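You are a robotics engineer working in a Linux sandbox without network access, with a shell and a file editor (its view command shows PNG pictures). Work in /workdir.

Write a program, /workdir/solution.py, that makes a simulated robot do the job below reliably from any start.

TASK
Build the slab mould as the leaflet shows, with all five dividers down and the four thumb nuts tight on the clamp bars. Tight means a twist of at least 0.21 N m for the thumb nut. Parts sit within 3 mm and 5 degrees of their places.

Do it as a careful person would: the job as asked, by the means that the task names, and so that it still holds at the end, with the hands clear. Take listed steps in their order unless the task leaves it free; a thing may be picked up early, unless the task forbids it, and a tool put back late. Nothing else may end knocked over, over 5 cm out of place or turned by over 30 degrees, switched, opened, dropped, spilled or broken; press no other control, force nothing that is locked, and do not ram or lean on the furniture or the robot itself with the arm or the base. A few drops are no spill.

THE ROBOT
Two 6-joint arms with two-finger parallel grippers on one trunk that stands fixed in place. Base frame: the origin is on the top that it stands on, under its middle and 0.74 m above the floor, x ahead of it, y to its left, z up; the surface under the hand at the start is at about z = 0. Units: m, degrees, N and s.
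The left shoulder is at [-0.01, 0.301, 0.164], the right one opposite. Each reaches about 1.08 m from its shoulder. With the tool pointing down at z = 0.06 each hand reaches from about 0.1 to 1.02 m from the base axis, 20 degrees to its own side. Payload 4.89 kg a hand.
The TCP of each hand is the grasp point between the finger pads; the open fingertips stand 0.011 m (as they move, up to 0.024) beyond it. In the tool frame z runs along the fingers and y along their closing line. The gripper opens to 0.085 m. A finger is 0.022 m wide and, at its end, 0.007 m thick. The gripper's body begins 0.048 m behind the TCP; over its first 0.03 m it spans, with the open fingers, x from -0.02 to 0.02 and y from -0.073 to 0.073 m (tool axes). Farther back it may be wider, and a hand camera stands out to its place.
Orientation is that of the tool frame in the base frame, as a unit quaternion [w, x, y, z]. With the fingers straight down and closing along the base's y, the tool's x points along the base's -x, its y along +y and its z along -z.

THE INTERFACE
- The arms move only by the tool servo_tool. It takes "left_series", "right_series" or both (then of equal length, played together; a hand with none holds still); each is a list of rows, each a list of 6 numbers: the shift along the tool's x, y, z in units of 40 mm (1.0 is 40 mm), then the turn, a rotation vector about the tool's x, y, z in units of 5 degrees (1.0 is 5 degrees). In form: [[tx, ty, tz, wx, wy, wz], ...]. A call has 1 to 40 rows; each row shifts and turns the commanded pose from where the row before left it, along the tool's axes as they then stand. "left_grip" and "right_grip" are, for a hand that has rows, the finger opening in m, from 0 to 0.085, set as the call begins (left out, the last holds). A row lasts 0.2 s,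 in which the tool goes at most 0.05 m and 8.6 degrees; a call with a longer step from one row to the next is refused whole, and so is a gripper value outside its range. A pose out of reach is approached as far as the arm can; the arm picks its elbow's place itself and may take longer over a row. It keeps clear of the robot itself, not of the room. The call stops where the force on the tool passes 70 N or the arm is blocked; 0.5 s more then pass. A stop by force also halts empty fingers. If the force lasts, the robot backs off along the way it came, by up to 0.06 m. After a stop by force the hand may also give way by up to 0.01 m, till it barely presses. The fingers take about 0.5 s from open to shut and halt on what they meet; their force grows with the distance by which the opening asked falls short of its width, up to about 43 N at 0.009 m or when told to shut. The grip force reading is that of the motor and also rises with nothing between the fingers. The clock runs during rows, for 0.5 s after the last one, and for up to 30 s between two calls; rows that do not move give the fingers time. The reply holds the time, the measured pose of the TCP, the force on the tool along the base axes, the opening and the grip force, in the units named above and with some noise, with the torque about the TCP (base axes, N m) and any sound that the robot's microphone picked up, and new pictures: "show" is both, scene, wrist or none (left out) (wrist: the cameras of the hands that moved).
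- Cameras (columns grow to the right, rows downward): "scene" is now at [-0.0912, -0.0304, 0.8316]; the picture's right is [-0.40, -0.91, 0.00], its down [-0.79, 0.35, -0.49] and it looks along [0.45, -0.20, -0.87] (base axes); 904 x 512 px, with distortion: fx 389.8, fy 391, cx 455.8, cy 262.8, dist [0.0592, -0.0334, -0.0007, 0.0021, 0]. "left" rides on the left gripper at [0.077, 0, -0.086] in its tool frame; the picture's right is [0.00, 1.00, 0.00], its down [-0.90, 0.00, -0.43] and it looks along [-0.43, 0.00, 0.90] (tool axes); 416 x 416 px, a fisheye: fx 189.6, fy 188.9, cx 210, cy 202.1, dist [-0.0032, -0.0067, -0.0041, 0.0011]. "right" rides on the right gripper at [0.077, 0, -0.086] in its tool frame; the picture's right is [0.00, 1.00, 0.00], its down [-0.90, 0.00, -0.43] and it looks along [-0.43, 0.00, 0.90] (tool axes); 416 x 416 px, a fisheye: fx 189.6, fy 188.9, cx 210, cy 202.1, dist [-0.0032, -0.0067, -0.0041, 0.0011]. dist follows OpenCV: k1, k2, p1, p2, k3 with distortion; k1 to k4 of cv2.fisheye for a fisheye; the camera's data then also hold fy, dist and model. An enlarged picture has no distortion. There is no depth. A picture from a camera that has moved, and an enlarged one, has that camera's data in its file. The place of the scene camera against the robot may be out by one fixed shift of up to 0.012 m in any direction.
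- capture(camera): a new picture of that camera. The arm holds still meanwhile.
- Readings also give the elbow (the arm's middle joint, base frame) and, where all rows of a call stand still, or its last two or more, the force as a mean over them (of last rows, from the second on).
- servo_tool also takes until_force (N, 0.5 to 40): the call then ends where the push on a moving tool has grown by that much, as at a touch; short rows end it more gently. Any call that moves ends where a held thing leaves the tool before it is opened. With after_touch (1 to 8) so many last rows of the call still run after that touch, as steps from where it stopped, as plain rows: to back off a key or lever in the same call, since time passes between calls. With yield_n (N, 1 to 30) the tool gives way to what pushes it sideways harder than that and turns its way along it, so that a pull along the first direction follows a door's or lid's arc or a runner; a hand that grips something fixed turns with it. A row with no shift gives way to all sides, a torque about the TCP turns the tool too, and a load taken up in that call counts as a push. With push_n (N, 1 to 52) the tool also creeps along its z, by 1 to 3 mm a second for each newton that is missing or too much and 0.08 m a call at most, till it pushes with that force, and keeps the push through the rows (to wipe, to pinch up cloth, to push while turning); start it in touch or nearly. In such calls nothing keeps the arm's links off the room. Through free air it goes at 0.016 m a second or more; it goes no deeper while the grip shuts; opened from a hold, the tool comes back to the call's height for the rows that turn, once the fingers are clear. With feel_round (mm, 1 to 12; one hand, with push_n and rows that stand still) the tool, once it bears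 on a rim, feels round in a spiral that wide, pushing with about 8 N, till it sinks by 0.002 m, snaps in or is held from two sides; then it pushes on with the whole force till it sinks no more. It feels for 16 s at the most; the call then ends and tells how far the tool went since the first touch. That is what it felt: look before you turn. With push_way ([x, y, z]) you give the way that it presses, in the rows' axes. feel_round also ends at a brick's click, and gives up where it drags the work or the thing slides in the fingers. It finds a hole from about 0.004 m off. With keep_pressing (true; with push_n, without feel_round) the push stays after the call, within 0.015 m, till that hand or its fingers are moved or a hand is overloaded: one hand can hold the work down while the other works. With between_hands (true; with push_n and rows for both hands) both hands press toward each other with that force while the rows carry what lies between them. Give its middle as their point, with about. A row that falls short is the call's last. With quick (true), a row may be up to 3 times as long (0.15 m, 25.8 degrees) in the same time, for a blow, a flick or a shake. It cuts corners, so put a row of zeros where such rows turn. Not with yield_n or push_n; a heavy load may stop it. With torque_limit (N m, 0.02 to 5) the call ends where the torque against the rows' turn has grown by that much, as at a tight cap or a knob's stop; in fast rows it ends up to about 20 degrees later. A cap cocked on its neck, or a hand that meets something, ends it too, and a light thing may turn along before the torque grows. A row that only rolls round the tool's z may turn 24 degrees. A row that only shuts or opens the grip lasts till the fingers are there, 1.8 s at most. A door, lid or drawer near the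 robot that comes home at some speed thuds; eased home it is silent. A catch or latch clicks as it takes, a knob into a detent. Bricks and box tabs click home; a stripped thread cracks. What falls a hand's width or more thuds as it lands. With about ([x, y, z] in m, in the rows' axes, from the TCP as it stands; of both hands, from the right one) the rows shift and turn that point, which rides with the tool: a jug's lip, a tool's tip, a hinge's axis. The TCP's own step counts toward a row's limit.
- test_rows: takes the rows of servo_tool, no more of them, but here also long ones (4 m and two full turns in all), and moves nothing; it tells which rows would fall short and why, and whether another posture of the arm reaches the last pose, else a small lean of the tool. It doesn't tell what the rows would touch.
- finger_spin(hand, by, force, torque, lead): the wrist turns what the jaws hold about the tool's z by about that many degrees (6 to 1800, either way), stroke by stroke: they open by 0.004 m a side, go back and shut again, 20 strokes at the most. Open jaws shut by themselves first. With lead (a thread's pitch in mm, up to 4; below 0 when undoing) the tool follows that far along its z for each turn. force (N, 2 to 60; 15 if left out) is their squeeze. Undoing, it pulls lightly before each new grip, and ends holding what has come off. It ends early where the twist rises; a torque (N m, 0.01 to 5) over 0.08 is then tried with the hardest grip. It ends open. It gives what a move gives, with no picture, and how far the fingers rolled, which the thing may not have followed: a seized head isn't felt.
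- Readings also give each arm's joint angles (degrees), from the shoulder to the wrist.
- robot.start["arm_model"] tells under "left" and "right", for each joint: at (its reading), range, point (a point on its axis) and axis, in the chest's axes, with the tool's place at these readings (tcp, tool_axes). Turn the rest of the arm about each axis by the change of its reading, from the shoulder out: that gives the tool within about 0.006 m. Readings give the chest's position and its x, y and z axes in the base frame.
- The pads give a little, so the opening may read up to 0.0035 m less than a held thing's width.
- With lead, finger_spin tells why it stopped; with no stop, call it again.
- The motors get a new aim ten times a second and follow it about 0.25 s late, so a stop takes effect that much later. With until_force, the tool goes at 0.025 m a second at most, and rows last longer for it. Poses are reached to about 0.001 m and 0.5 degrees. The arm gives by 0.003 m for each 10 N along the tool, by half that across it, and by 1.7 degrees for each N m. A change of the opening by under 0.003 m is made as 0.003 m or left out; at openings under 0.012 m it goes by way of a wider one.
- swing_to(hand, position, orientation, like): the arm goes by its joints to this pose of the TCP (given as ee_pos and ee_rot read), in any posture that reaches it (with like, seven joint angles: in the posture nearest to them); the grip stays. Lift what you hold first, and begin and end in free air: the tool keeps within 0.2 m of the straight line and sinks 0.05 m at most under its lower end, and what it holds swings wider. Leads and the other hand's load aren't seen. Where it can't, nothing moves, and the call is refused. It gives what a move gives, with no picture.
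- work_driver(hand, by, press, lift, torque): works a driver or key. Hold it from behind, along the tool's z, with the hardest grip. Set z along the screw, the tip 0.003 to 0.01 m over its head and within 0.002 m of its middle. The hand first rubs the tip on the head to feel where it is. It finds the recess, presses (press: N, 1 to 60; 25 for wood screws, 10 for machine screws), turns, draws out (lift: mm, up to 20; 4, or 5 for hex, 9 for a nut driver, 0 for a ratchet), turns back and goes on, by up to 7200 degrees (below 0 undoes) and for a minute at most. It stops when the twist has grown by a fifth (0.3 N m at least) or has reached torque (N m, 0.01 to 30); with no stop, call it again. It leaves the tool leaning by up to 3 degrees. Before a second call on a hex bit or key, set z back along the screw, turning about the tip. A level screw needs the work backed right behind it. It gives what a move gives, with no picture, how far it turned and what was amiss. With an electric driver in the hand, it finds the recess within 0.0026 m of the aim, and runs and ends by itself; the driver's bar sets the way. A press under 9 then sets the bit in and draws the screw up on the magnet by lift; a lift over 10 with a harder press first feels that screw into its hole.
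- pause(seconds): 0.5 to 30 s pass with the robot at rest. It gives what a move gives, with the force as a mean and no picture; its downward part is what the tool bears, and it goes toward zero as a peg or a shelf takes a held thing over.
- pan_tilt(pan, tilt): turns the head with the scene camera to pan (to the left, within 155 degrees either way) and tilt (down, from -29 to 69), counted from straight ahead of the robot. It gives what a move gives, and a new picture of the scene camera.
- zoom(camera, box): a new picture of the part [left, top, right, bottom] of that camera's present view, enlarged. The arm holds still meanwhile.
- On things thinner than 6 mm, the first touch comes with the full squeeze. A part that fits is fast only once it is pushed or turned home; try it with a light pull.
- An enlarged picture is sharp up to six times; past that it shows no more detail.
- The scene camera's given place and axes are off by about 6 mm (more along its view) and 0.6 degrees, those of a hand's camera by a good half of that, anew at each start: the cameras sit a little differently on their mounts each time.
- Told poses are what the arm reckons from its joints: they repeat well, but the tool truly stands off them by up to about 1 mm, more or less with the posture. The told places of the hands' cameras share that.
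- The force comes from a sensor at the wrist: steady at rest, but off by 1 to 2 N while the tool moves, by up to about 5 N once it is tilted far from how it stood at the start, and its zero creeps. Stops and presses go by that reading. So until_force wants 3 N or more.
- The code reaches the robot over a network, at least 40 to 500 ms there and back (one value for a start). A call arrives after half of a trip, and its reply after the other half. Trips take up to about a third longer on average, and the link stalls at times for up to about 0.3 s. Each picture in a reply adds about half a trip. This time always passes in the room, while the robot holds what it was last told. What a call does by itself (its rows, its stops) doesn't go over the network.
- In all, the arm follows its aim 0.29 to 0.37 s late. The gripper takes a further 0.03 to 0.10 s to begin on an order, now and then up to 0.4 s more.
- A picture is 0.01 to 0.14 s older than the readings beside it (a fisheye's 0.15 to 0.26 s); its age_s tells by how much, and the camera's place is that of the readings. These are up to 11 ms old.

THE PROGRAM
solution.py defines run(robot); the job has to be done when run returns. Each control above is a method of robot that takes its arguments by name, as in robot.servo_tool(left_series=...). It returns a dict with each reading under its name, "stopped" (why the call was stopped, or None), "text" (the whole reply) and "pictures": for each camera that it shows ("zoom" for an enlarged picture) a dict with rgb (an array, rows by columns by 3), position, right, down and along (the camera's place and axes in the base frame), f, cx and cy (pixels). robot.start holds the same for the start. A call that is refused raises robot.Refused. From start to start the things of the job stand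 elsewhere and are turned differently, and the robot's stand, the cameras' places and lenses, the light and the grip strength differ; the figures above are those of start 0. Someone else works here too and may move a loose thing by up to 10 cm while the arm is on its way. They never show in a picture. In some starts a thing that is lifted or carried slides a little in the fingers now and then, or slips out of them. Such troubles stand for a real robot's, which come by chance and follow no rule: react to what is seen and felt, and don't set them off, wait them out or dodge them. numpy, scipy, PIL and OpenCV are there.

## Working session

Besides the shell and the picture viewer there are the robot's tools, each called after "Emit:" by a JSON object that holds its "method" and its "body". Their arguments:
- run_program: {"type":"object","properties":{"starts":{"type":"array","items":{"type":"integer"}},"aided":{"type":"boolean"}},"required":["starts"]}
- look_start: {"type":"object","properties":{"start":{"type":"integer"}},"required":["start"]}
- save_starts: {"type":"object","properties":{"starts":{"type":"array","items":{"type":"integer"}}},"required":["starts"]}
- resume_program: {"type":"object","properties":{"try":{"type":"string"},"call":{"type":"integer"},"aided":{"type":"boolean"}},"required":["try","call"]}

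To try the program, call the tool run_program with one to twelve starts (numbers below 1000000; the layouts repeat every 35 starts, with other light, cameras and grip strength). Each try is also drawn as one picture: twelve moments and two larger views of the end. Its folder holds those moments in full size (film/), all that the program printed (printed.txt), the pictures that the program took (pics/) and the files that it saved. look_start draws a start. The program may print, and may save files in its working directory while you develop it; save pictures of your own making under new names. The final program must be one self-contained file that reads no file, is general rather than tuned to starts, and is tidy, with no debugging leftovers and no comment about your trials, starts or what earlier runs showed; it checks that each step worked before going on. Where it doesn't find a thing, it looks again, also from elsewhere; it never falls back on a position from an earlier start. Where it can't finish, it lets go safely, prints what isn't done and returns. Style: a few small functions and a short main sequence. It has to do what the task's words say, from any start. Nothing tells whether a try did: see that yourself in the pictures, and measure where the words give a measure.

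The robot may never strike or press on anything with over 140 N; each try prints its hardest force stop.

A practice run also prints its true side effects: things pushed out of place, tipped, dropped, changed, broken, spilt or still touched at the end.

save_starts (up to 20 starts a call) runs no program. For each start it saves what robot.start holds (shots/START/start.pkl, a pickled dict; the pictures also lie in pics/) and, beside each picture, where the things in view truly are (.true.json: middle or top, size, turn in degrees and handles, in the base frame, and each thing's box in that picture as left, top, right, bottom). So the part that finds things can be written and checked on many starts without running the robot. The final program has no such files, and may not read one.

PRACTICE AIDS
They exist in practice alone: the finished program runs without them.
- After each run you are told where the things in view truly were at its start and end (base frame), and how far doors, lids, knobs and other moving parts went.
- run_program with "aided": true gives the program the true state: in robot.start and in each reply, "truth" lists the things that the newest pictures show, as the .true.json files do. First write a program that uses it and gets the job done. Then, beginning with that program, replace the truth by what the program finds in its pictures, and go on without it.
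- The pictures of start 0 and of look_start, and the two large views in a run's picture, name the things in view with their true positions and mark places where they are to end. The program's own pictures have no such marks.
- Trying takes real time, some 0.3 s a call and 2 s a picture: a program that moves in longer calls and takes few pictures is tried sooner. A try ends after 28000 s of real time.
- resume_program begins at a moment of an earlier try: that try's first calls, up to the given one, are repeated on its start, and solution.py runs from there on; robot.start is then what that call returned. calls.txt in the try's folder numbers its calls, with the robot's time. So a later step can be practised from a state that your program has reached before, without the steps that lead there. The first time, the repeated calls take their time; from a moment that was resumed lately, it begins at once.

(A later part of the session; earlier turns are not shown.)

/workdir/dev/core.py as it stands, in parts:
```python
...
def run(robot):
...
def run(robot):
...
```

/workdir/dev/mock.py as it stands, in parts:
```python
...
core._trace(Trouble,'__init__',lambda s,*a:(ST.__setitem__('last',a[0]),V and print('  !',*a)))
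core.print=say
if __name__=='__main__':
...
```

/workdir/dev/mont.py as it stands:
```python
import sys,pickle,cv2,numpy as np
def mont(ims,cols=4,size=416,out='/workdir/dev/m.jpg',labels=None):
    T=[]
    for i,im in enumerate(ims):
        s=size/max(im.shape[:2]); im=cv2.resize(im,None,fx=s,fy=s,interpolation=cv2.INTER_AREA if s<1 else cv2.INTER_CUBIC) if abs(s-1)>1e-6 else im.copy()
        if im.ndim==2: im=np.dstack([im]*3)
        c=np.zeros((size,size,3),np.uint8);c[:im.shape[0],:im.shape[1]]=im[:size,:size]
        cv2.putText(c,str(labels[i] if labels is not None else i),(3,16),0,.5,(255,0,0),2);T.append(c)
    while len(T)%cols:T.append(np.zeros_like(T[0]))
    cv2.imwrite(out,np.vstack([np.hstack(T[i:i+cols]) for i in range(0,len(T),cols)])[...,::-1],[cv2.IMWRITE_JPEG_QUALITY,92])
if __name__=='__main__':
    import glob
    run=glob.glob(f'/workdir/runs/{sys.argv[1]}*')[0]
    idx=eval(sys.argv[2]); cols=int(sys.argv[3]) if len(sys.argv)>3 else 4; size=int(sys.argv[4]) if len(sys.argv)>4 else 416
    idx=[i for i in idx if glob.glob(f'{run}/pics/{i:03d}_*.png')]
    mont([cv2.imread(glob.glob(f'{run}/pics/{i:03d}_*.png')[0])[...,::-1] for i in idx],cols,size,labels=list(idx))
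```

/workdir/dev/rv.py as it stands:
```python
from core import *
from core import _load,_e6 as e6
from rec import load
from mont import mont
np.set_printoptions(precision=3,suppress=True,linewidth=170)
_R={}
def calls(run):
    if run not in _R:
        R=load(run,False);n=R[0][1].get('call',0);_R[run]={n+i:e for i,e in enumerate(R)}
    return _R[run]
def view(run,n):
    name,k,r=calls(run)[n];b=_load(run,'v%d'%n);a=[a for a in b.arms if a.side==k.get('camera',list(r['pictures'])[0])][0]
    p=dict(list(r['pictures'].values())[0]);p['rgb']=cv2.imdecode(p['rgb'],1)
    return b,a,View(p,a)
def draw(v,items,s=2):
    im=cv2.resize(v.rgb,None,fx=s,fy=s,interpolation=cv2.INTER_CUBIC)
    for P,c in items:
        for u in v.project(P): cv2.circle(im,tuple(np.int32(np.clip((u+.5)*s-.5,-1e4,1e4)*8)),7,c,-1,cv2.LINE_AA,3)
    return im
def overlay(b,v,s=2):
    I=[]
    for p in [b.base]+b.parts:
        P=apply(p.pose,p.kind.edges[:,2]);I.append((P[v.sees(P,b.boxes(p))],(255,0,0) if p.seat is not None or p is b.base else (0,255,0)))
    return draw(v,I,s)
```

Emit:
{"method": "run_program", "body": {"starts": [2,4,11,12]}}

```text
start 2: the program ran to its end; ended at 967 s after 466 calls; force stops 0; side effects: none; picture: runs/024_start2/film.png
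truly, at the start (base frame, m): slab mould base middle [0.306, -0.048, 0.046], turned -86.0 degrees; side board middle [0.334, 0.145, 0.025], turned 0.0 degrees; end board middle [0.166, 0.272, 0.025], turned -13.0 degrees; clamp bar middle [0.607, -0.454, 0.006], turned -11.0 degrees; side board middle [0.468, 0.201, 0.025], turned 178.0 degrees; end board middle [0.262, 0.344, 0.025], turned -169.0 degrees; clamp bar middle [0.331, -0.496, 0.006], turned 20.0 degrees; long divider middle [0.318, -0.255, 0.028], turned 3.0 degrees; long divider middle [0.32, -0.288, 0.028], turned 3.0 degrees; cross divider middle [0.322, -0.321, 0.028], turned 3.0 degrees; cross divider middle [0.323, -0.354, 0.028], turned 3.0 degrees; cross divider middle [0.325, -0.387, 0.028], turned 3.0 degrees; thumb nut middle [0.438, 0.268, 0.009], turned 18.0 degrees; thumb nut middle [0.491, 0.267, 0.009], turned -105.0 degrees; thumb nut middle [0.48, -0.192, 0.009], turned -133.0 degrees; thumb nut middle [0.541, -0.347, 0.009], turned -17.0 degrees
truly, at the end (base frame, m): slab mould base middle [0.306, -0.049, 0.046], turned -85.0 degrees; side board middle [0.208, -0.056, 0.041], turned -85.0 degrees; end board middle [0.296, 0.075, 0.041], turned -176.0 degrees; clamp bar middle [0.297, 0.075, 0.072], turned 5.0 degrees; side board middle [0.404, -0.041, 0.041], turned 95.0 degrees; end board middle [0.315, -0.172, 0.041], turned 4.0 degrees; clamp bar middle [0.315, -0.171, 0.072], turned 5.0 degrees; long divider middle [0.276, -0.05, 0.038], turned 95.0 degrees; long divider middle [0.333, -0.046, 0.038], turned 95.0 degrees; cross divider middle [0.299, 0.01, 0.038], turned 4.0 degrees; cross divider middle [0.305, -0.048, 0.038], turned 4.0 degrees; cross divider middle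 [0.308, -0.106, 0.038], turned 5.0 degrees; thumb nut middle [0.438, 0.268, 0.009], turned 18.0 degrees; thumb nut middle [0.491, 0.267, 0.009], turned -105.0 degrees; thumb nut middle [0.48, -0.192, 0.009], turned -133.0 degrees; thumb nut middle [0.541, -0.347, 0.009], turned -17.0 degrees

start 4: the program ran to its end; ended at 911 s after 454 calls; force stops 0; side effects: slab long1 is still touched; picture: runs/024_start4/film.png
truly, at the start (base frame, m): slab mould base middle [0.29, -0.397, 0.046], turned -8.0 degrees; side board middle [0.192, -0.193, 0.025], turned 1.0 degrees; end board middle [0.311, -0.067, 0.025], turned 3.0 degrees; clamp bar middle [0.323, -0.796, 0.006], turned -3.0 degrees; side board middle [0.307, -0.13, 0.025], turned 177.0 degrees; end board middle [0.302, -0.02, 0.025], turned -171.0 degrees; clamp bar middle [0.335, -0.846, 0.006], turned 0.0 degrees; long divider middle [0.301, -0.6, 0.028], turned -8.0 degrees; long divider middle [0.297, -0.633, 0.028], turned -8.0 degrees; cross divider middle [0.293, -0.665, 0.028], turned -8.0 degrees; cross divider middle [0.288, -0.698, 0.028], turned -8.0 degrees; cross divider middle [0.284, -0.731, 0.028], turned -8.0 degrees; thumb nut middle [0.403, -0.218, 0.009], turned 5.0 degrees; thumb nut middle [0.529, -0.049, 0.009], turned -8.0 degrees; thumb nut middle [0.587, -0.733, 0.009], turned -103.0 degrees; thumb nut middle [0.366, -0.893, 0.009], turned -122.0 degrees
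truly, at the end (base frame, m): slab mould base middle [0.344, -0.186, 0.046], turned -8.0 degrees; side board middle [0.36, -0.089, 0.041], turned 172.0 degrees; end board middle [0.216, -0.171, 0.048], turned -114.0 degrees; clamp bar middle [0.323, -0.796, 0.006], turned -3.0 degrees; side board middle [0.331, -0.283, 0.041], turned -8.0 degrees; end board middle [0.468, -0.206, 0.041], turned 82.0 degrees; clamp bar middle [0.335, -0.846, 0.006], turned 0.0 degrees; long divider middle [0.301, -0.6, 0.028], turned -8.0 degrees; long divider middle [0.343, -0.215, 0.149], turned -9.0 degrees; cross divider middle [0.293, -0.665, 0.028], turned -8.0 degrees; cross divider middle [0.288, -0.698, 0.028], turned -8.0 degrees; cross divider middle [0.284, -0.731, 0.028], turned -8.0 degrees; thumb nut middle [0.437, -0.021, 0.009], turned 6.0 degrees; thumb nut middle [0.529, -0.049, 0.009], turned -8.0 degrees; thumb nut middle [0.587, -0.733, 0.009], turned -103.0 degrees; thumb nut middle [0.366, -0.893, 0.009], turned -122.0 degrees

start 11: the program ran to its end; ended at 580 s after 302 calls; force stops 0; side effects: none; picture: runs/024_start11/film.png
truly, at the start (base frame, m): slab mould base middle [0.298, -0.068, 0.046], turned 8.0 degrees; side board middle [0.188, 0.145, 0.025], turned 0.0 degrees; end board middle [0.239, 0.267, 0.025], turned -8.0 degrees; clamp bar middle [0.335, -0.456, 0.006], turned 170.0 degrees; side board middle [0.377, 0.195, 0.025], turned -179.0 degrees; end board middle [0.343, 0.337, 0.025], turned -168.0 degrees; clamp bar middle [0.365, -0.525, 0.006], turned -176.0 degrees; long divider middle [0.256, -0.242, 0.028], turned -3.0 degrees; long divider middle [0.254, -0.275, 0.028], turned -3.0 degrees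; cross divider middle [0.253, -0.308, 0.028], turned -3.0 degrees; cross divider middle [0.251, -0.341, 0.028], turned -3.0 degrees; cross divider middle [0.249, -0.374, 0.028], turned -3.0 degrees; thumb nut middle [0.461, 0.1, 0.009], turned 9.0 degrees; thumb nut middle [0.567, 0.217, 0.009], turned 125.0 degrees; thumb nut middle [0.566, -0.334, 0.009], turned 96.0 degrees; thumb nut middle [0.448, -0.275, 0.009], turned -32.0 degrees
truly, at the end (base frame, m): slab mould base middle [0.298, -0.068, 0.046], turned 8.0 degrees; side board middle [0.312, -0.165, 0.041], turned 8.0 degrees; end board middle [0.177, -0.086, 0.041], turned -82.0 degrees; clamp bar middle [0.335, -0.456, 0.006], turned 170.0 degrees; side board middle [0.285, 0.028, 0.041], turned -172.0 degrees; end board middle [0.421, -0.052, 0.041], turned 98.0 degrees; clamp bar middle [0.365, -0.525, 0.006], turned -176.0 degrees; long divider middle [0.303, -0.097, 0.038], turned 8.0 degrees; long divider middle [0.295, -0.04, 0.038], turned 8.0 degrees; cross divider middle [0.241, -0.076, 0.038], turned -82.0 degrees; cross divider middle [0.251, -0.341, 0.028], turned -3.0 degrees; cross divider middle [0.249, -0.374, 0.028], turned -3.0 degrees; thumb nut middle [0.461, 0.1, 0.009], turned 9.0 degrees; thumb nut middle [0.566, -0.334, 0.009], turned 96.0 degrees; thumb nut middle [0.448, -0.275, 0.009], turned -32.0 degrees; divider holder middle [0.253, -0.308, 0.012], turned -93.0 degrees

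start 12: the program ran to its end; ended at 334 s after 171 calls; force stops 0; side effects: none; picture: runs/024_start12/film.png
truly, at the start (base frame, m): slab mould base middle [0.224, -0.083, 0.046], turned 2.0 degrees; side board middle [0.24, 0.135, 0.025], turned -170.0 degrees; end board middle [0.334, 0.282, 0.025], turned 5.0 degrees; clamp bar middle [0.378, -0.462, 0.006], turned -17.0 degrees; side board middle [0.23, 0.216, 0.025], turned -174.0 degrees; end board middle [0.302, 0.327, 0.025], turned 179.0 degrees; clamp bar middle [0.402, -0.544, 0.006], turned -4.0 degrees; long divider middle [0.319, -0.244, 0.028], turned 3.0 degrees; long divider middle [0.32, -0.277, 0.028], turned 3.0 degrees; cross divider middle [0.322, -0.31, 0.028], turned 3.0 degrees; cross divider middle [0.323, -0.343, 0.028], turned 3.0 degrees; cross divider middle [0.325, -0.376, 0.028], turned 3.0 degrees; thumb nut middle [0.436, 0.362, 0.009], turned 13.0 degrees; thumb nut middle [0.277, 0.375, 0.009], turned -177.0 degrees; thumb nut middle [0.416, 0.031, 0.009], turned 128.0 degrees; thumb nut middle [0.634, -0.41, 0.009], turned -110.0 degrees
truly, at the end (base frame, m): slab mould base middle [0.247, -0.084, 0.046], turned 0.0 degrees; side board middle [0.248, -0.181, 0.041], turned 1.0 degrees; end board middle [0.125, -0.086, 0.041], turned -90.0 degrees; clamp bar middle [0.378, -0.462, 0.006], turned -17.0 degrees; side board middle [0.247, 0.013, 0.041], turned -179.0 degrees; end board middle [0.309, 0.351, 0.006], turned -177.0 degrees; clamp bar middle [0.402, -0.544, 0.006], turned -4.0 degrees; long divider middle [0.319, -0.244, 0.028], turned 3.0 degrees; long divider middle [0.32, -0.277, 0.028], turned 3.0 degrees; cross divider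 middle [0.322, -0.31, 0.028], turned 3.0 degrees; cross divider middle [0.323, -0.343, 0.028], turned 3.0 degrees; cross divider middle [0.325, -0.376, 0.028], turned 3.0 degrees; thumb nut middle [0.436, 0.362, 0.009], turned 13.0 degrees; thumb nut middle [0.273, 0.399, 0.012], turned -172.0 degrees; thumb nut middle [0.44, 0.1, 0.009], turned 128.0 degrees; thumb nut middle [0.634, -0.41, 0.009], turned -110.0 degrees
```

```bash
cd /workdir; cat > dev/sm.py <<'EOF'
import sys,glob,re
for pat in sys.argv[1:]:
  for d in sorted(glob.glob(f'/workdir/runs/{pat}' + ('' if 'start' in pat else '*'))):
    print('##',d.split('/')[-1]);n=0;line=[];kind=None
    for l in open(d+'/o.txt'):
        m=re.match(r'\s+# (\d+)',l)
        if m:
            n=int(m[1]);s=re.search(r'STOP (.*?)( EXTRA|$)',l.rstrip());x=re.search(r'EXTRA (.*)',l)
            if s and not s[1].startswith(('touch','it sank','the twist at the wrist rose to')): line.append(f'#{n} STOP {s[1][:45]};')
            if x and not re.match(r"\{'(fingers rolled': [\d.]+, 'strokes': \d+\}|the \w+ tool went since)",x[1]): line.append(f'#{n} {x[1][:110]};')
            if 'REFUSED' in l: line.append(l.strip()[:150])
        elif l.startswith('====='):
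            k=l.split()[1][:2];line.append(('\n ' if k!=kind and len(' '.join(line).split('\n')[-1])>80 else '')+f'{k}@{l.split()[4]}');kind=k
        elif l.startswith('!!'): line.append(f'!{n} '+l[11:].strip()[:60]+';')
        elif re.match(r'> (slide|set_down|look_round|stand_up|right_up|regrip|square_up|press_home|turn_over)',l): line.append(f'[{l.split()[1]}@{n}]')
        elif l.startswith(('END','Not done','Done')) or 'Error' in l: line.append(l.strip())
    print(' ',*line)
EOF
python3 dev/sm.py 024
```

```text
## 024_start11
  [look_round@0] si@31 si@56 en@78 en@101 lo@123 lo@146 !152 a long divider has moved; lo@153 !158 a long divider has moved; lo@159 !164 a long divider has moved; lo@165 !170 a long divider has moved; lo@171 !176 a long divider has moved; lo@177 !182 a long divider has moved; lo@183 
 cr@207 cr@230 !235 a cross divider has moved; cr@236 !241 a cross divider has moved; cr@242 !247 a cross divider has moved; cr@248 !253 a cross divider has moved; cr@254 !259 a cross divider has moved; cr@260 !265 a cross divider has moved; cr@266 !271 a cross divider has moved; cr@272 !277 a cross divider has moved; cr@278 !283 a cross divider has moved; cr@284 !289 a cross divider has moved; cr@290 !295 a cross divider has moved; cr@296 !301 a cross divider has moved; END t 580.3 cpu 39
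## 024_start12
  [look_round@0] si@31 si@55 !61 a thumb nut has moved; si@62 [set_down@71] si@78 [slide@78] si@90 
 en@120 en@144 #153 STOP the held thing left the tool; !153 the right arm was stopped on its way (stopped in row 3 (righ; en@154 [look_round@154] !156 the right arm has no free way; en@171 !171 no grip on a end board; en@171 !171 no grip on a end board; en@171 !171 no grip on a end board; en@171 !171 no grip on a end board; en@171 !171 no grip on a end board; en@171 !171 no grip on a end board; en@171 !171 no grip on a end board; en@171 !171 no grip on a end board; en@171 !171 no grip on a end board; END t 334.2 cpu 44
## 024_start2
  [look_round@0] si@31 #39 STOP the held thing left the tool; !39 the left arm was stopped on its way (stopped in row 3 (left ; si@40 si@61 [look_round@61] si@79 
 en@103 en@125 #133 STOP the held thing left the tool; !133 the right arm was stopped on its way (stopped in row 3 (righ; en@134 [look_round@134] en@156 #165 STOP the held thing left the tool; !165 the right arm was stopped on its way (stopped in row 3 (righ; en@166 [look_round@166] en@186 !219 a end board does not go down; en@220 !223 the end board is not in the fingers as it was; en@224 !227 the end board is not in the fingers as it was; en@228 
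 lo@245 lo@266 !301 a long divider does not go down; lo@302 cr@318 cr@341 #349 STOP the held thing left the tool; !349 the right arm was stopped on its way (stopped in row 3 (righ; cr@350 cr@371 [look_round@371] cr@390 
 cl@411 cl@440 th@466 END t 966.5 cpu 109
## 024_start4
  [look_round@0] !18 the right arm has no free way; !20 the right arm has no free way; !20 the right arm has no free way; !20 the right arm has no free way; 
 si@33 si@60 [set_down@69] si@76 [slide@76] si@88 en@109 en@131 !163 a end board does not go down; en@164 !188 a end board does not go down; en@189 !211 a end board does not go down; en@212 
 lo@237 [set_down@246] lo@253 [slide@253] lo@265 !280 the long divider is not in the fingers as it was; lo@281 !298 a long divider does not find its way in; lo@299 !321 a long divider does not go down; lo@322 !327 the long divider is not in the fingers as it was; lo@328 !337 the long divider is not in the fingers as it was; lo@338 !370 a long divider does not go down; lo@371 !374 the mould is not where it was; lo@375 !401 a long divider does not go down; lo@402 !426 a long divider does not go down; lo@427 !453 a long divider does not go down; END t 911.2 cpu 50
```

```bash
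cd /workdir; cat > dev/ln.sh <<'EOF'
#!/bin/sh
# ln.sh run from to
awk -v a=$2 -v b=$3 '/^   # /{n=$2} n>=a&&n<=b' /workdir/runs/$1/o.txt | sed 's/  */ /g; s/-0\.0 /0 /g; s/ 0\.0 / 0 /g; s/-\?0\.0\]/0]/g' | cut -c1-${4:-150}
EOF
chmod +x dev/ln.sh; dev/ln.sh 024_start12 151 153 220; for n in 39 133 165 349; do dev/ln.sh 024_start2 $((n-1)) $n 200 | head -2; done; cat dev/rec.py; cd dev; python3 -c "
from rv import *
print(calls('024_start12')[153][2]['text'][-700:])"
```

```text
 # 151 t299 R 1 grip=0.0 [305.2 325.6 52.9 | 178.6 -0.2 -0.2] F -0.13 0.07 0.67 M -0.01 0.05 -0.01 w12.0 
 # 152 t300 R 1 LOOK [305.2 325.6 52.9 | 178.6 -0.2 -0.2] F -0.16 0.05 0.72 M -0.02 -0.01 -0.01 w12.0 
 # 153 t302 R 3 [305.4 325.3 137.8 | 178.6 -0.2 -0.2] F -0.6 -0.6 -0.3 M 0.07 -0.07 -0.01 w0.0 STOP the held thing left the tool 
!! TROUBLE the right arm was stopped on its way (stopped in row 3 (right hand): the held thing left the tool; the commanded pose is now the measured one)
> back_off
 # 38 t96 L 1 LOOK [334.7 144.7 53.2 | 0.5 -0.1 0] F -0.09 -0.28 1.34 M 0.02 -0.11 -0.02 w26.0 
 # 39 t98 L 3 [334.6 144.7 137.7 | 0.5 -0.2 -0.1] F -0.1 -0.5 -0.5 M 0.07 -0.02 -0.03 w0.0 STOP the held thing left the tool 
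 # 132 t288 R 1 LOOK [233.3 337.0 52.4 | -168.7 -0.2 0] F 0.28 -0.55 -0.15 M 0.05 0.04 0.02 w12.0 
 # 133 t290 R 3 [233.2 337.1 137.0 | -168.7 -0.1 0] F 0.5 -0.5 -0.5 M 0.06 0.06 0 w0.0 STOP the held thing left the tool 
 # 164 t370 R 1 LOOK [231.7 336.5 54.4 | -168.5 0.1 -0.1] F 0.08 0.01 0.09 M -0.05 0.04 0.01 w12.0 
 # 165 t371 R 3 [231.6 336.3 139.1 | -168.5 0.1 -0.1] F 0.1 0.3 -0.5 M -0.05 0.02 -0.01 w0.0 STOP the held thing left the tool 
 # 348 t748 R 1 LOOK [323.4 -352.9 54.4 | 3.7 -0.1 -0.2] F 0.12 -0.17 0.18 M 0.02 0 0.0 w2.9 
 # 349 t749 R 3 [323.3 -352.7 138.6 | 3.6 -0.2 -0.2] F -0.3 0.1 -0.7 M -0.02 -0.04 -0.01 w0.0 STOP the held thing left the tool 
import pickle,glob,cv2,numpy as np
def load(run,decode=True):
    f=open(glob.glob(f'/workdir/runs/{run}*/rec.pkl')[0],'rb');out=[]
    while True:
        try:e=pickle.load(f)
        except EOFError:break
        if decode and isinstance(e[2],dict):
            for p in (e[2].get('pictures') or {}).values(): p['rgb']=cv2.imdecode(p['rgb'],1)
        out.append(e)
    return out
 angles: [54.0, -30.3, 0.0, 107.1, 77.2, 90.2, -6.0]
left_elbow: [-0.0711, 0.5893, 0.5311]
right_ee_pos: [0.3054, 0.3253, 0.1378]
right_ee_rot: [-0.002, 1.0, -0.012, -0.002]
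right_wrist_force: [-0.6, -0.6, -0.3]
right_moment: [0.07, -0.07, -0.01]
right_gripper_width: 0.0
right_finger_force: 29.4
right_joint angles: [61.9, 43.4, 0.0, 60.4, 103.9, 89.7, -116.8]
right_elbow: [0.1909, -0.1589, 0.473]
right joints allow a turn about the tool's z of: [290.0, -50.0]
chest position: [-0.0, -0.0001, 0.1641]
chest axes: [[1.0, 0.0, 0.0], [0.0, 1.0, 0.0], [0.0, 0.0, 1.0]]
head pan, tilt: [-3.5, 63.7]
stopped in row 3 (right hand): the held thing left the tool; the commanded pose is now the measured one
```

View /workdir/runs/024_start12/film.png

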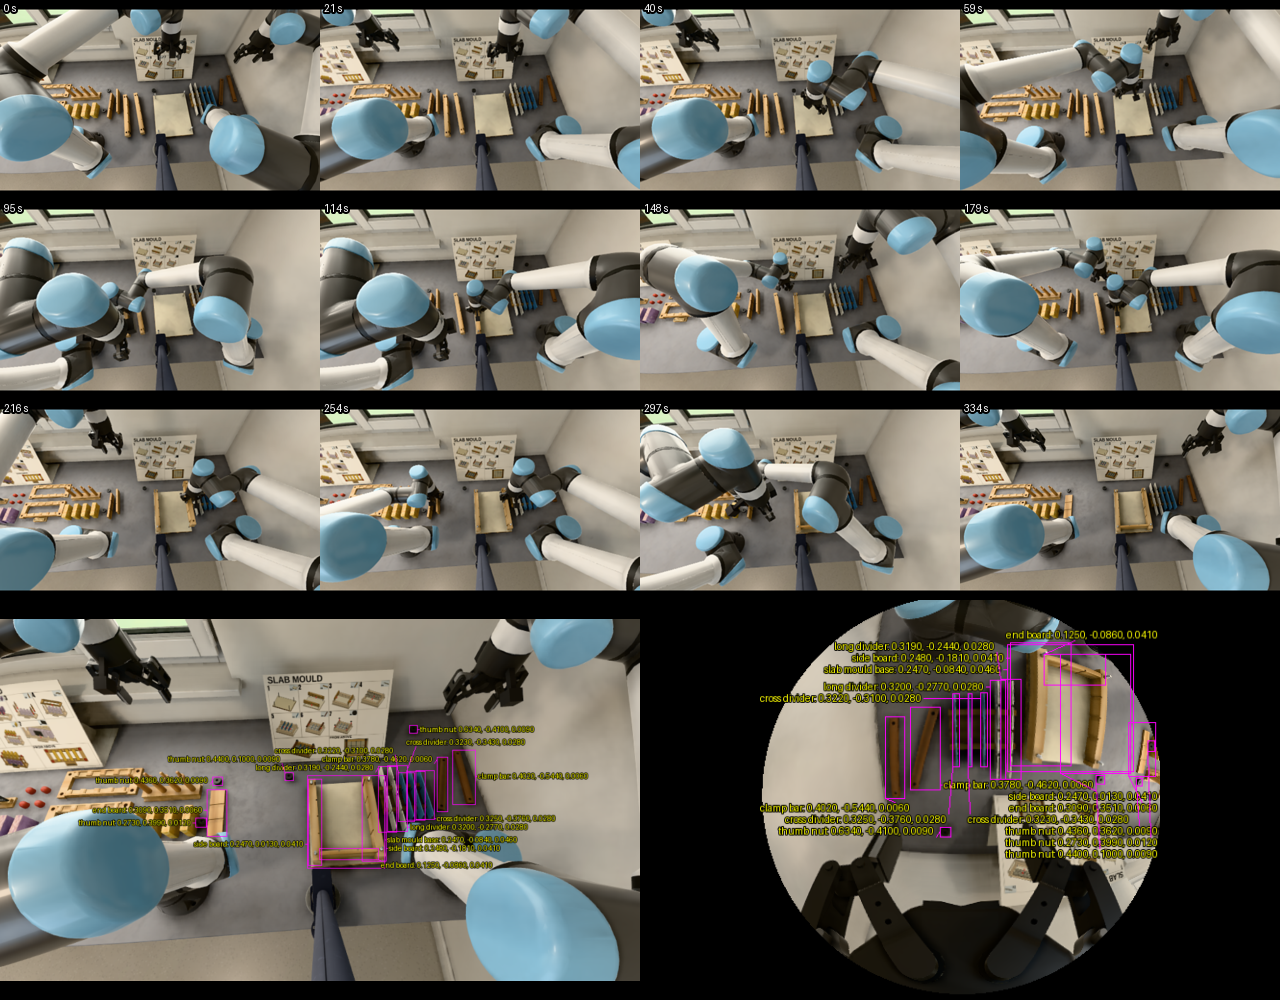

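```bash
cd /workdir; dev/ln.sh 024_start11 230 235; dev/ln.sh 024_start12 58 61;  dev/ln.sh 024_start4 131 156; echo; dev/ln.sh 024_start2 186 208
```

```text
 # 230 t422 L 1 LOOK [240.1 -77.9 148.7 | -81.9 -0.2 -0.2] F -0.5 -0.03 -0.01 M 0.02 -0.13 0 w60.5 
 mould 0.91 [299.1 -68.6 0 | 7.8 0 0] s1(0.1 -0.5 0.1) s0(0.0 0.4 0.1) l1(-0.4 0.6 -0.0) l0(-0.2 -0.2 -0.1) e0(0.4 -0.2 -0.1) e1(-0.2 0 -0.3)
===== cross divider call 230 t 421.7 cpu 31
> inspect grip 0.6 left cross divider[250.9 -340.3 6.0 | -3.3 0 0] hand[0.0 0 47.0 | 0 0.0 0] o17
 # 231 t425 L 12 grip=0.06 [251.6 -341.5 138.9 | -2.9 0 -0.1] F -0.4 -0.5 0.4 M 0.07 -0.08 0.02 w60.5 
 # 232 t426 L 1 LOOK [251.7 -341.3 139.1 | -3.0 0 -0.2] F -0.57 -0.25 0.82 M 0.02 -0.07 0.02 w60.5 
 confirm cross divider[249.1 -373.6 6.0 | -3.3 0 0] 0.98
 confirm cross divider[251.1 -340.2 6.0 | -3.3 0 0] 0.96
> take grip 0.6 left cross divider[251.1 -340.2 6.0 | -3.3 0 0] hand[0.0 0 47.0 | 0 0.0 0] o17
 # 233 t428 L 2 grip=0.017 [250.8 -339.6 92.9 | -3.6 0 0.3] F -0.6 -0.4 0.8 M 0.07 -0.13 0.01 w17.6 
 # 234 t430 L 1 until_force=6 [250.8 -339.8 52.7 | -3.6 0 0.3] F -0.2 0.1 0.6 M 0.02 -0.07 0.02 w17.6 
 # 235 t432 L 1 LOOK [250.9 -339.8 52.8 | -3.6 0 0.3] F -0.53 -0.06 0.83 M 0.07 -0.11 0.01 w17.6 
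 confirm cross divider[251.1 -340.2 6.0 | -3.3 0 0] 0.65
!! TROUBLE a cross divider has moved
> back_off
 # 58 t128 L 1 LOOK [415.1 31.4 114.0 | -29.7 0 -0.1] F -0.06 -0.43 0.2 M 0.07 -0.01 0.01 w60.3 
 confirm thumb nut[415.3 30.7 0 | 0 0 0] 0.95
> take grip 0.1 left thumb nut[415.3 30.7 0 | 0 0 0] hand[0.0 0 29.0 | -30.0 0 0] o44
 # 59 t130 L 2 grip=0.044 [415.6 30.7 69.2 | -29.7 0.1 -0.1] F 0.1 0 0.1 M 0 0.0 0.01 w44.4 
 # 60 t132 L 1 until_force=6 [415.9 30.6 29.0 | -29.7 0 -0.1] F -0.6 -0.5 0.4 M 0.06 -0.08 0.02 w44.4 
 # 61 t133 L 1 LOOK [415.9 30.6 29.0 | -29.7 0 -0.1] F -0.3 -0.57 0.46 M 0.1 -0.06 0.01 w44.4 
 confirm thumb nut[415.3 30.7 0 | 0 0 0] 0.33
!! TROUBLE a thumb nut has moved
> back_off
 # 131 t260 L 1 LOOK [451.2 -329.9 153.5 | -85.2 -0.2 0] F 0.2 -0.11 -0.29 M 0.03 0.03 0.02 w60.0 
 mould 0.97 [328.4 -340.2 0 | 5.1 0 0] s0(-0.1 -0.2 0.0) s1(-0.7 -0.1 0.2) e1(0.1 -0.4 -0.3)
===== end board call 131 t 259.9 cpu 34
> inspect grip 0.8 left end board[311.4 -67.0 0 | 3.1 0 0] hand[-29.0 0 53.0 | 0 0.0 0] o26
 # 132 t263 R 2 [113.2 -124.0 381.7 | 59.5 -0.2 -0.3] F 0.1 -0.5 -0.1 M 0.08 0.05 0 w60.8 
 # 133 t266 L 13 grip=0.06 [282.3 -68.0 138.6 | 3.0 0.2 -0.1] F 0 -0.3 0.3 M 0.04 0.01 0.03 w60.0 
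 # 134 t267 L 1 LOOK [282.4 -68.1 138.6 | 2.9 0.3 -0.1] F 0.3 -0.29 0.28 M 0.06 0.06 0.04 w60.0 
 confirm end board[311.8 -67.0 0 | 3.1 0 0] 1.00
> take grip 0.8 left end board[311.8 -67.0 0 | 3.1 0 0] hand[-29.0 0 53.0 | 0 0.0 0] o26
 # 135 t269 L 2 grip=0.026 [282.4 -67.9 93.3 | 3.0 0.1 0] F 0 -0.1 -0.5 M 0.01 0.01 0.01 w25.8 
 # 136 t271 L 1 until_force=6 [282.4 -68.1 53.2 | 2.9 0.1 -0.1] F 0.7 -0.1 0.1 M 0.01 0.09 0.01 w25.8 
 # 137 t272 L 1 LOOK [282.4 -68.0 53.0 | 2.9 0.1 -0.1] F 0.22 -0.07 0.18 M -0.02 0.05 0.02 w25.8 
 confirm end board[311.9 -66.6 0 | 3.0 0 0] 1.00
 # 138 t274 L 1 grip=0.0 [282.4 -68.0 53.0 | 2.9 0.1 -0.1] F 0.27 -0.08 0.28 M 0.01 0.1 0.02 w12.2 
 # 139 t275 L 1 LOOK [282.4 -68.0 53.0 | 2.9 0.1 -0.1] F 0.21 -0.08 0.34 M -0.01 0.09 0.02 w12.2 
 # 140 t276 L 3 [282.8 -68.1 137.5 | 3.0 0.1 0] F 0 -0.6 -1.2 M 0.08 0.01 -0.02 w12.2 
> build_in plan 1.2 slot0 turn0 grip 0.8 left end board[311.9 -66.6 0 | 3.0 0 0] hand[-29.0 0 53.0 | 0 0.0 0] o26
 # 141 t278 R 3 [8.9 -123.9 381.7 | 79.6 -0.4 -0.3] F 0.6 0.1 -0.3 M -0.01 0.09 -0.03 w60.8 
 # 142 t281 L 12 [202.9 -321.3 178.0 | -84.7 0 -0.2] F 0 0.0 -0.6 M 0 -0.01 0.03 w12.2 
 # 143 t282 L 1 [242.2 -317.7 157.7 | -84.7 0 -0.2] F 0.1 -0.1 -0.4 M 0.03 -0.02 0.01 w12.2 
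 # 144 t283 L 1 LOOK [242.4 -317.8 157.3 | -84.7 0 -0.2] F -0.24 -0.07 -0.64 M 0.02 -0.08 0 w12.2 
 hold [28.0 0.4 -53.0 | -0.1 0 0] 0.36
 mould 0.97 [328.1 -340.3 0 | 5.2 0 0] s0(0.1 0 0.1) s1(-0.7 -0.2 0.2) e1(0.1 -0.4 -0.4)
 err [-2.5 39.5 33.3 | 0.1 0 -0.2]
 # 145 t284 L 2 [203.2 -324.4 124.5 | -84.7 0 -0.2] F 0.3 -0.1 -0.5 M 0.02 0.06 0.01 w12.2 
 # 146 t286 L 1 LOOK [203.2 -324.5 124.4 | -84.7 0 -0.2] F 0.47 -0.14 -0.46 M 0.02 0.03 0.01 w12.2 
 hold [28.1 0.4 -53.0 | -0.1 0 0] 0.95
 err [0.7 -0.2 0.4 | 0.1 0 -0.2]
 # 147 t287 L 1 until_force=6 [203.4 -324.6 116.4 | -84.8 -0.4 -0.1] F 0 -0.5 1.3 M -0.11 -0.02 0.01 w12.2 
 # 148 t288 L 1 LOOK [203.4 -324.6 116.1 | -84.8 -0.4 -0.1] F 0.03 -0.38 1.36 M -0.09 -0.08 0.02 w12.2 
 # 149 t290 L 2 until_force=7 [203.7 -324.3 84.6 | -84.8 -0.4 -0.1] F 0 -0.1 1.3 M -0.13 -0.05 -0.01 w12.2 STOP touch 
 # 150 t292 L 1 LOOK [203.7 -324.3 84.6 | -84.8 -0.4 -0.1] F 0.41 -0.41 0.51 M -0.03 0.06 0 w12.2 
 # 151 t296 L 20 [204.2 -324.8 84.6 | -85.1 -0.1 0.1] F 0.8 -0.5 3.7 M 0.07 -0.03 0.01 w12.2 
 # 152 t298 L 1 until_force=7 [204.2 -324.8 84.6 | -85.1 -0.2 0] F 0.3 0.1 1.3 M 0.05 0.02 0.01 w12.2 STOP touch 
 # 153 t299 L 1 LOOK [203.5 -324.4 84.6 | -85.1 -0.2 0] F 0.73 -0.69 0.52 M 0.04 0 -0.04 w12.2 
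 # 154 t304 L 20 [204.0 -324.4 84.5 | -84.9 -0.1 0.1] F 1.8 -1.5 3.9 M 0.02 -0.05 0 w12.2 
 # 155 t305 L 1 until_force=12 [204.0 -324.4 84.4 | -85.1 -0.2 0] F 0.6 -0.5 1.3 M -0.02 -0.03 0.01 w12.2 STOP touch 
 # 156 t306 L 1 LOOK [204.0 -324.4 84.4 | -85.1 -0.2 0] F 0.16 -0.2 0.54 M -0.02 -0.01 0.01 w12.2 

 # 186 t411 R 1 LOOK [361.0 -398.2 379.7 | 0.1 -0.2 0.3] F 0.52 0.28 -0.08 M -0.04 0.1 0.01 w85.3 
 room [587.9 -53.6 130.0 | 1.0 30.0 0] [682.9 -52.0 130.0 | 1.0 -8.7 0] [1240.0 0 0.0 | 0 0.0 0] [0.0 -1093.2 0 | 0 0.0 0]
 base [306.1 -48.6 0 | -84.9 0 0] clutter 2391
 stock side board
 stock end board [258.6 340.2 0 | -167.3 0 0]
 stock long divider [317.4 -291.6 6.0 | 3.3 0 0] [315.2 -258.8 6.0 | 3.2 0 0]
 stock cross divider [319.0 -324.6 6.0 | 3.2 0 0] [317.9 -350.1 6.0 | 3.4 0 0] [321.2 -383.0 6.0 | 3.3 0 0]
 stock clamp bar [327.5 -493.6 0 | 20.5 0 0] [603.4 -449.8 0 | -10.1 0 0]
 stock thumb nut [474.9 -192.0 0 | 0 0 0] [536.9 -344.8 0 | 0 0.0 0] [435.4 266.9 0 | 0 0 0] [488.6 271.3 0 | 0 0 0]
===== end board call 186 t 410.9 cpu 78
> inspect grip 1.0 right end board[258.6 340.2 0 | -167.3 0 0] hand[29.0 0 53.0 | 0 0.0 0] o26
 # 187 t426 L 8 [288.7 227.3 619.1 | -19.8 -0.3 0.1] F 0.9 0.1 0.4 M -0.04 0.13 -0.01 w85.3 
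 # 188 t432 R 26 grip=0.06 [229.1 333.0 138.0 | -167.3 -0.2 -0.1] F 0.3 -0.1 0.3 M 0.03 0.04 0.01 w60.3 
 # 189 t433 R 1 LOOK [229.2 333.1 138.1 | -167.4 -0.2 -0.3] F 0.37 -0.08 0.27 M 0.01 0.05 0 w60.3 
 confirm end board[258.2 339.6 0 | -167.4 0 0] 1.00
> take grip 1.0 right end board[258.2 339.6 0 | -167.4 0 0] hand[29.0 0 53.0 | 0 0.0 0] o26
 # 190 t435 R 2 grip=0.026 [229.1 332.3 93.0 | -167.4 -0.2 -0.3] F 0.1 -0.1 0.1 M 0.01 -0.01 0.01 w26.5 
 # 191 t438 R 1 until_force=6 [229.0 332.3 53.3 | -167.4 -0.2 -0.3] F 0.2 0.1 0.2 M -0.02 0.01 0.01 w26.5 
 # 192 t439 R 1 LOOK [229.0 332.3 53.3 | -167.4 -0.2 -0.3] F 0.24 0.01 0.07 M -0.01 0.02 0.01 w26.5 
 confirm end board[258.3 339.4 0 | -167.3 0 0] 0.98
 # 193 t440 R 1 grip=0.0 [229.0 332.4 53.3 | -167.4 -0.2 -0.3] F 0.16 0.26 0.17 M -0.06 0.01 0.02 w12.0 
 # 194 t442 R 1 LOOK [229.0 332.3 53.3 | -167.4 -0.2 -0.3] F 0.09 0.34 0.22 M -0.04 0.01 0.02 w12.0 
 # 195 t444 R 3 [229.2 332.7 138.0 | -167.4 -0.2 -0.3] F 0 0.4 -1.4 M -0.07 0.02 -0.01 w12.0 
> build_in plan 1.3 slot1 turn0 grip 1.0 right end board[258.3 339.4 0 | -167.3 0 0] hand[29.0 0 53.0 | 0 0.0 0] o26
 # 196 t450 R 26 [348.5 -168.4 177.6 | 5.5 0 0] F 0.2 0.1 -1.1 M -0.01 0 0.01 w12.0 
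 # 197 t451 R 1 [344.1 -129.3 156.7 | 5.6 0.1 -0.1] F 0.2 0.2 -0.8 M -0.02 -0.01 0 w12.0 
 # 198 t452 R 1 LOOK [344.2 -129.2 156.7 | 5.6 0 -0.1] F 0.29 -0.11 -0.88 M 0.03 -0.02 0.01 w12.0 
 hold [-30.2 0.2 -53.2 | 0.1 0 0] 0.69
 mould 0.96 [303.9 -48.6 0 | -85.0 0 0] s1(-0.5 0.5 -0.1) s0(-0.5 0 0.3) e0(0.0 0 -0.2)
 err [2.7 39.0 32.5 | 0.9 0 0]
 # 199 t454 R 2 [345.7 -168.2 124.5 | 4.5 0 0] F 0.2 0.4 -0.6 M -0.06 0 0.01 w12.0 
 # 200 t455 R 1 LOOK [345.6 -168.1 124.4 | 4.5 0 0] F 0.2 0.52 -0.58 M -0.08 0.01 0 w12.0 
 hold [-30.2 0.1 -53.2 | -0.1 0 0] 0.95
 err [0.9 0.6 0.2 | -0.2 0 0]
 # 201 t457 R 1 [344.2 -169.0 124.2 | 4.5 0 0] F 0.4 0.6 -0.6 M -0.1 0.03 -0.01 w12.0 
 # 202 t458 R 1 LOOK [344.2 -169.0 124.1 | 4.5 0 0] F 0.4 0.61 -0.76 M -0.11 0.04 0 w12.0 
 hold [-30.2 0.1 -53.2 | -0.1 0 0] 0.71
 err [-0.5 -0.2 -0.1 | -0.2 0 0]
 # 203 t459 R 1 until_force=6 [344.4 -168.9 116.2 | 4.5 0.3 0] F 1.4 0.1 1.9 M -0.02 0.23 0.01 w12.0 
 # 204 t461 R 1 LOOK [344.2 -169.0 116.1 | 4.5 0.3 0] F 1.16 0.09 1.68 M 0.01 0.15 0 w12.0 
 # 205 t463 R 2 until_force=7 [344.4 -169.3 85.2 | 4.5 0.3 -0.1] F 0.3 0.3 2.0 M -0.06 0.08 0.01 w12.0 STOP touch 
 # 206 t464 R 1 LOOK [344.4 -169.3 85.2 | 4.5 0.3 -0.1] F 0.54 0.33 0.64 M -0.05 0.05 0.01 w12.0 
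 # 207 t470 R 20 [344.6 -169.4 85.1 | 4.4 0 0.1] F -2.2 -0.9 7.6 M -0.15 0.32 0.02 w12.0 
 # 208 t471 R 1 until_force=7 [344.6 -169.3 85.1 | 4.4 0 0.1] F 0.2 0.2 0.6 M -0.06 0 0.0 w12.0 STOP touch 
```

```bash
cd /workdir/dev; cat > sh.py <<'EOF'
from rv import *
import sys
ims=[]
for a in sys.argv[1:]:
    if '_' in a: run=a;continue
    b,arm,v=view(run,int(a));im=overlay(b,v)
    cs,_=cv2.findContours(np.uint8(v.clear),cv2.RETR_LIST,cv2.CHAIN_APPROX_SIMPLE);cv2.drawContours(im,[c*2 for c in cs],-1,(0,255,255),1)
    cv2.putText(im,run[4:]+' '+a,(5,30),0,1,(255,255,0),2);ims.append(im)
k=min(3,len(ims)) if len(ims)!=4 and len(ims)<7 else 4
ims+=[ims[0]*0]*(-len(ims)%k)
M=np.vstack([np.hstack(ims[i:i+k]) for i in range(0,len(ims),k)]);f=min(1,1600/M.shape[1])
cv2.imwrite('m.jpg',cv2.resize(M,None,fx=f,fy=f,interpolation=cv2.INTER_AREA)[...,::-1])
EOF
python3 sh.py 024_start11 235 152 024_start12 61
```

```text
(no output)
```

View /workdir/dev/m.jpg

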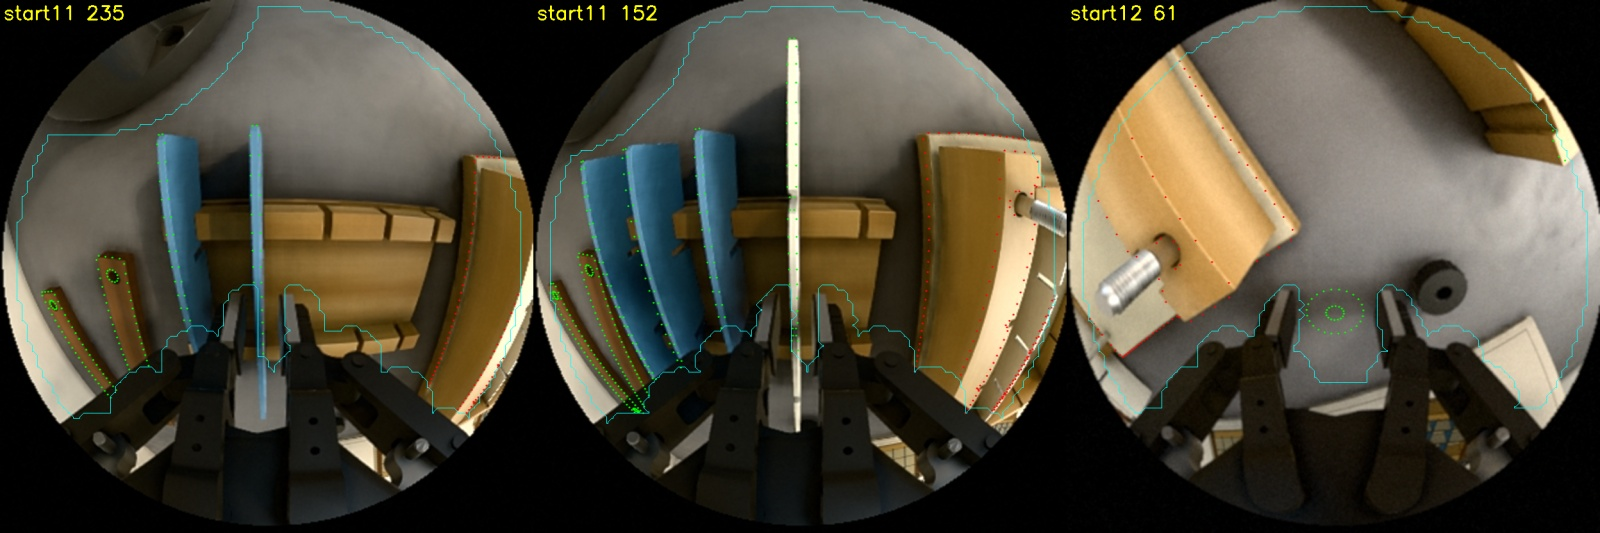

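```bash
cd /workdir/dev; sed -i 's/^core.print=say/core.print=say\nNB=[0]\ndef _limit(*a):\n    NB[0]+=1\n    if NB[0]>1: NB[0]=0;raise Trouble("limit")\ncore._trace(G,"back_off",None,_limit)/' mock.py; (OMP_NUM_THREADS=1 python3 why.py 9 23 27 > w0.txt 2>&1 & OMP_NUM_THREADS=1 python3 why.py 20 26 > w1.txt 2>&1; wait); cat w0.txt w1.txt | cut -c1-220
```

```text
9 BAD14 cpu16 rows824 SLIDEl0.3 [15, 20] 15 SETr3.6 bar BACK(no grip on a thumb nut) BACK(no grip on a thumb nut) FAILED limit
   plan 40.9 slot2 turn20 grip 0.1 right thumb nut[586.0 -700.0 0.0 | -121.0 0.0 0.0] hand[0.0 0.0 29.0 | 75.0 0.0 0.0] o44
   take  | up  | seat upper:cam+1.2 | up pole:up7+12.2
23 BAD14 cpu15 rows767 SLIDEl0.2 [0, 20] 15 SETr5.0 bar BACK(no grip on a thumb nut) BACK(no grip on a thumb nut) FAILED limit
   plan 26.5 slot2 turn60 grip 0.1 right thumb nut[635.0 -686.0 0.0 | 144.0 0.0 0.0] hand[0.0 0.0 29.0 | 180.0 0.0 0.0] o44
   take  | up  | seat upper:cam-4.0 pole:up7-3.2 | up pole:up7+7.4
27 BAD14 cpu15 rows747 SETr1.8 bar BACK(no grip on a thumb nut) BACK(no grip on a thumb nut) FAILED limit
   plan 107.2 slot2 turn40 grip 0.1 right thumb nut[577.0 -759.0 0.0 | -54.0 0.0 0.0] hand[0.0 0.0 29.0 | 15.0 0.0 0.0] o44
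   take  | up  | seat upper:cam+21.3 pole:up7+21.0 | up pole:up7+34.3
20 BAD1 cpu23 rows316 SLIDEl0.2 [0, 20] 15 SETr0.2 board SLIDEl0.2 [-15, 20] 15 BACK(no grip on a side board) BACK(no grip on a side board) FAILED limit
   plan 20.5 slot0 turn0 grip 3.2 right side board[200.0 -100.0 0.0 | 6.0 0.0 0.0] hand[-85.0 0.0 55.2 | 180.0 36.0 0.0] o40
   take  | up  | seat col:load+5.2 things:f40-1.6 | up col:load+5.2
26 BAD14 cpu64 rows867 TOUCHr0 SETr0.4 nut SLIDEr0.7 [75, 20] 0 sL1.7 bR1.7 BACK(the right arm has no free way) BACK(the right arm has no free way) FAILED limit
   plan 7.8 slot2 turn320 grip 3.6 right thumb nut[448.0 -823.0 0.0 | 119.0 0.0 0.0] hand[0.0 0.0 29.0 | 180.0 0.0 0.0] o44
   take things:up0+2.5 | up things:up0+2.5 | seat other:up7+24.5 things:up0-3.9 | up other:up7+41.5 things:up0-3.9
   route right 3.7 10 33 [364.5 -611.7 350.0 | -76.7 12.0 0.0] things:up0+2.7
```

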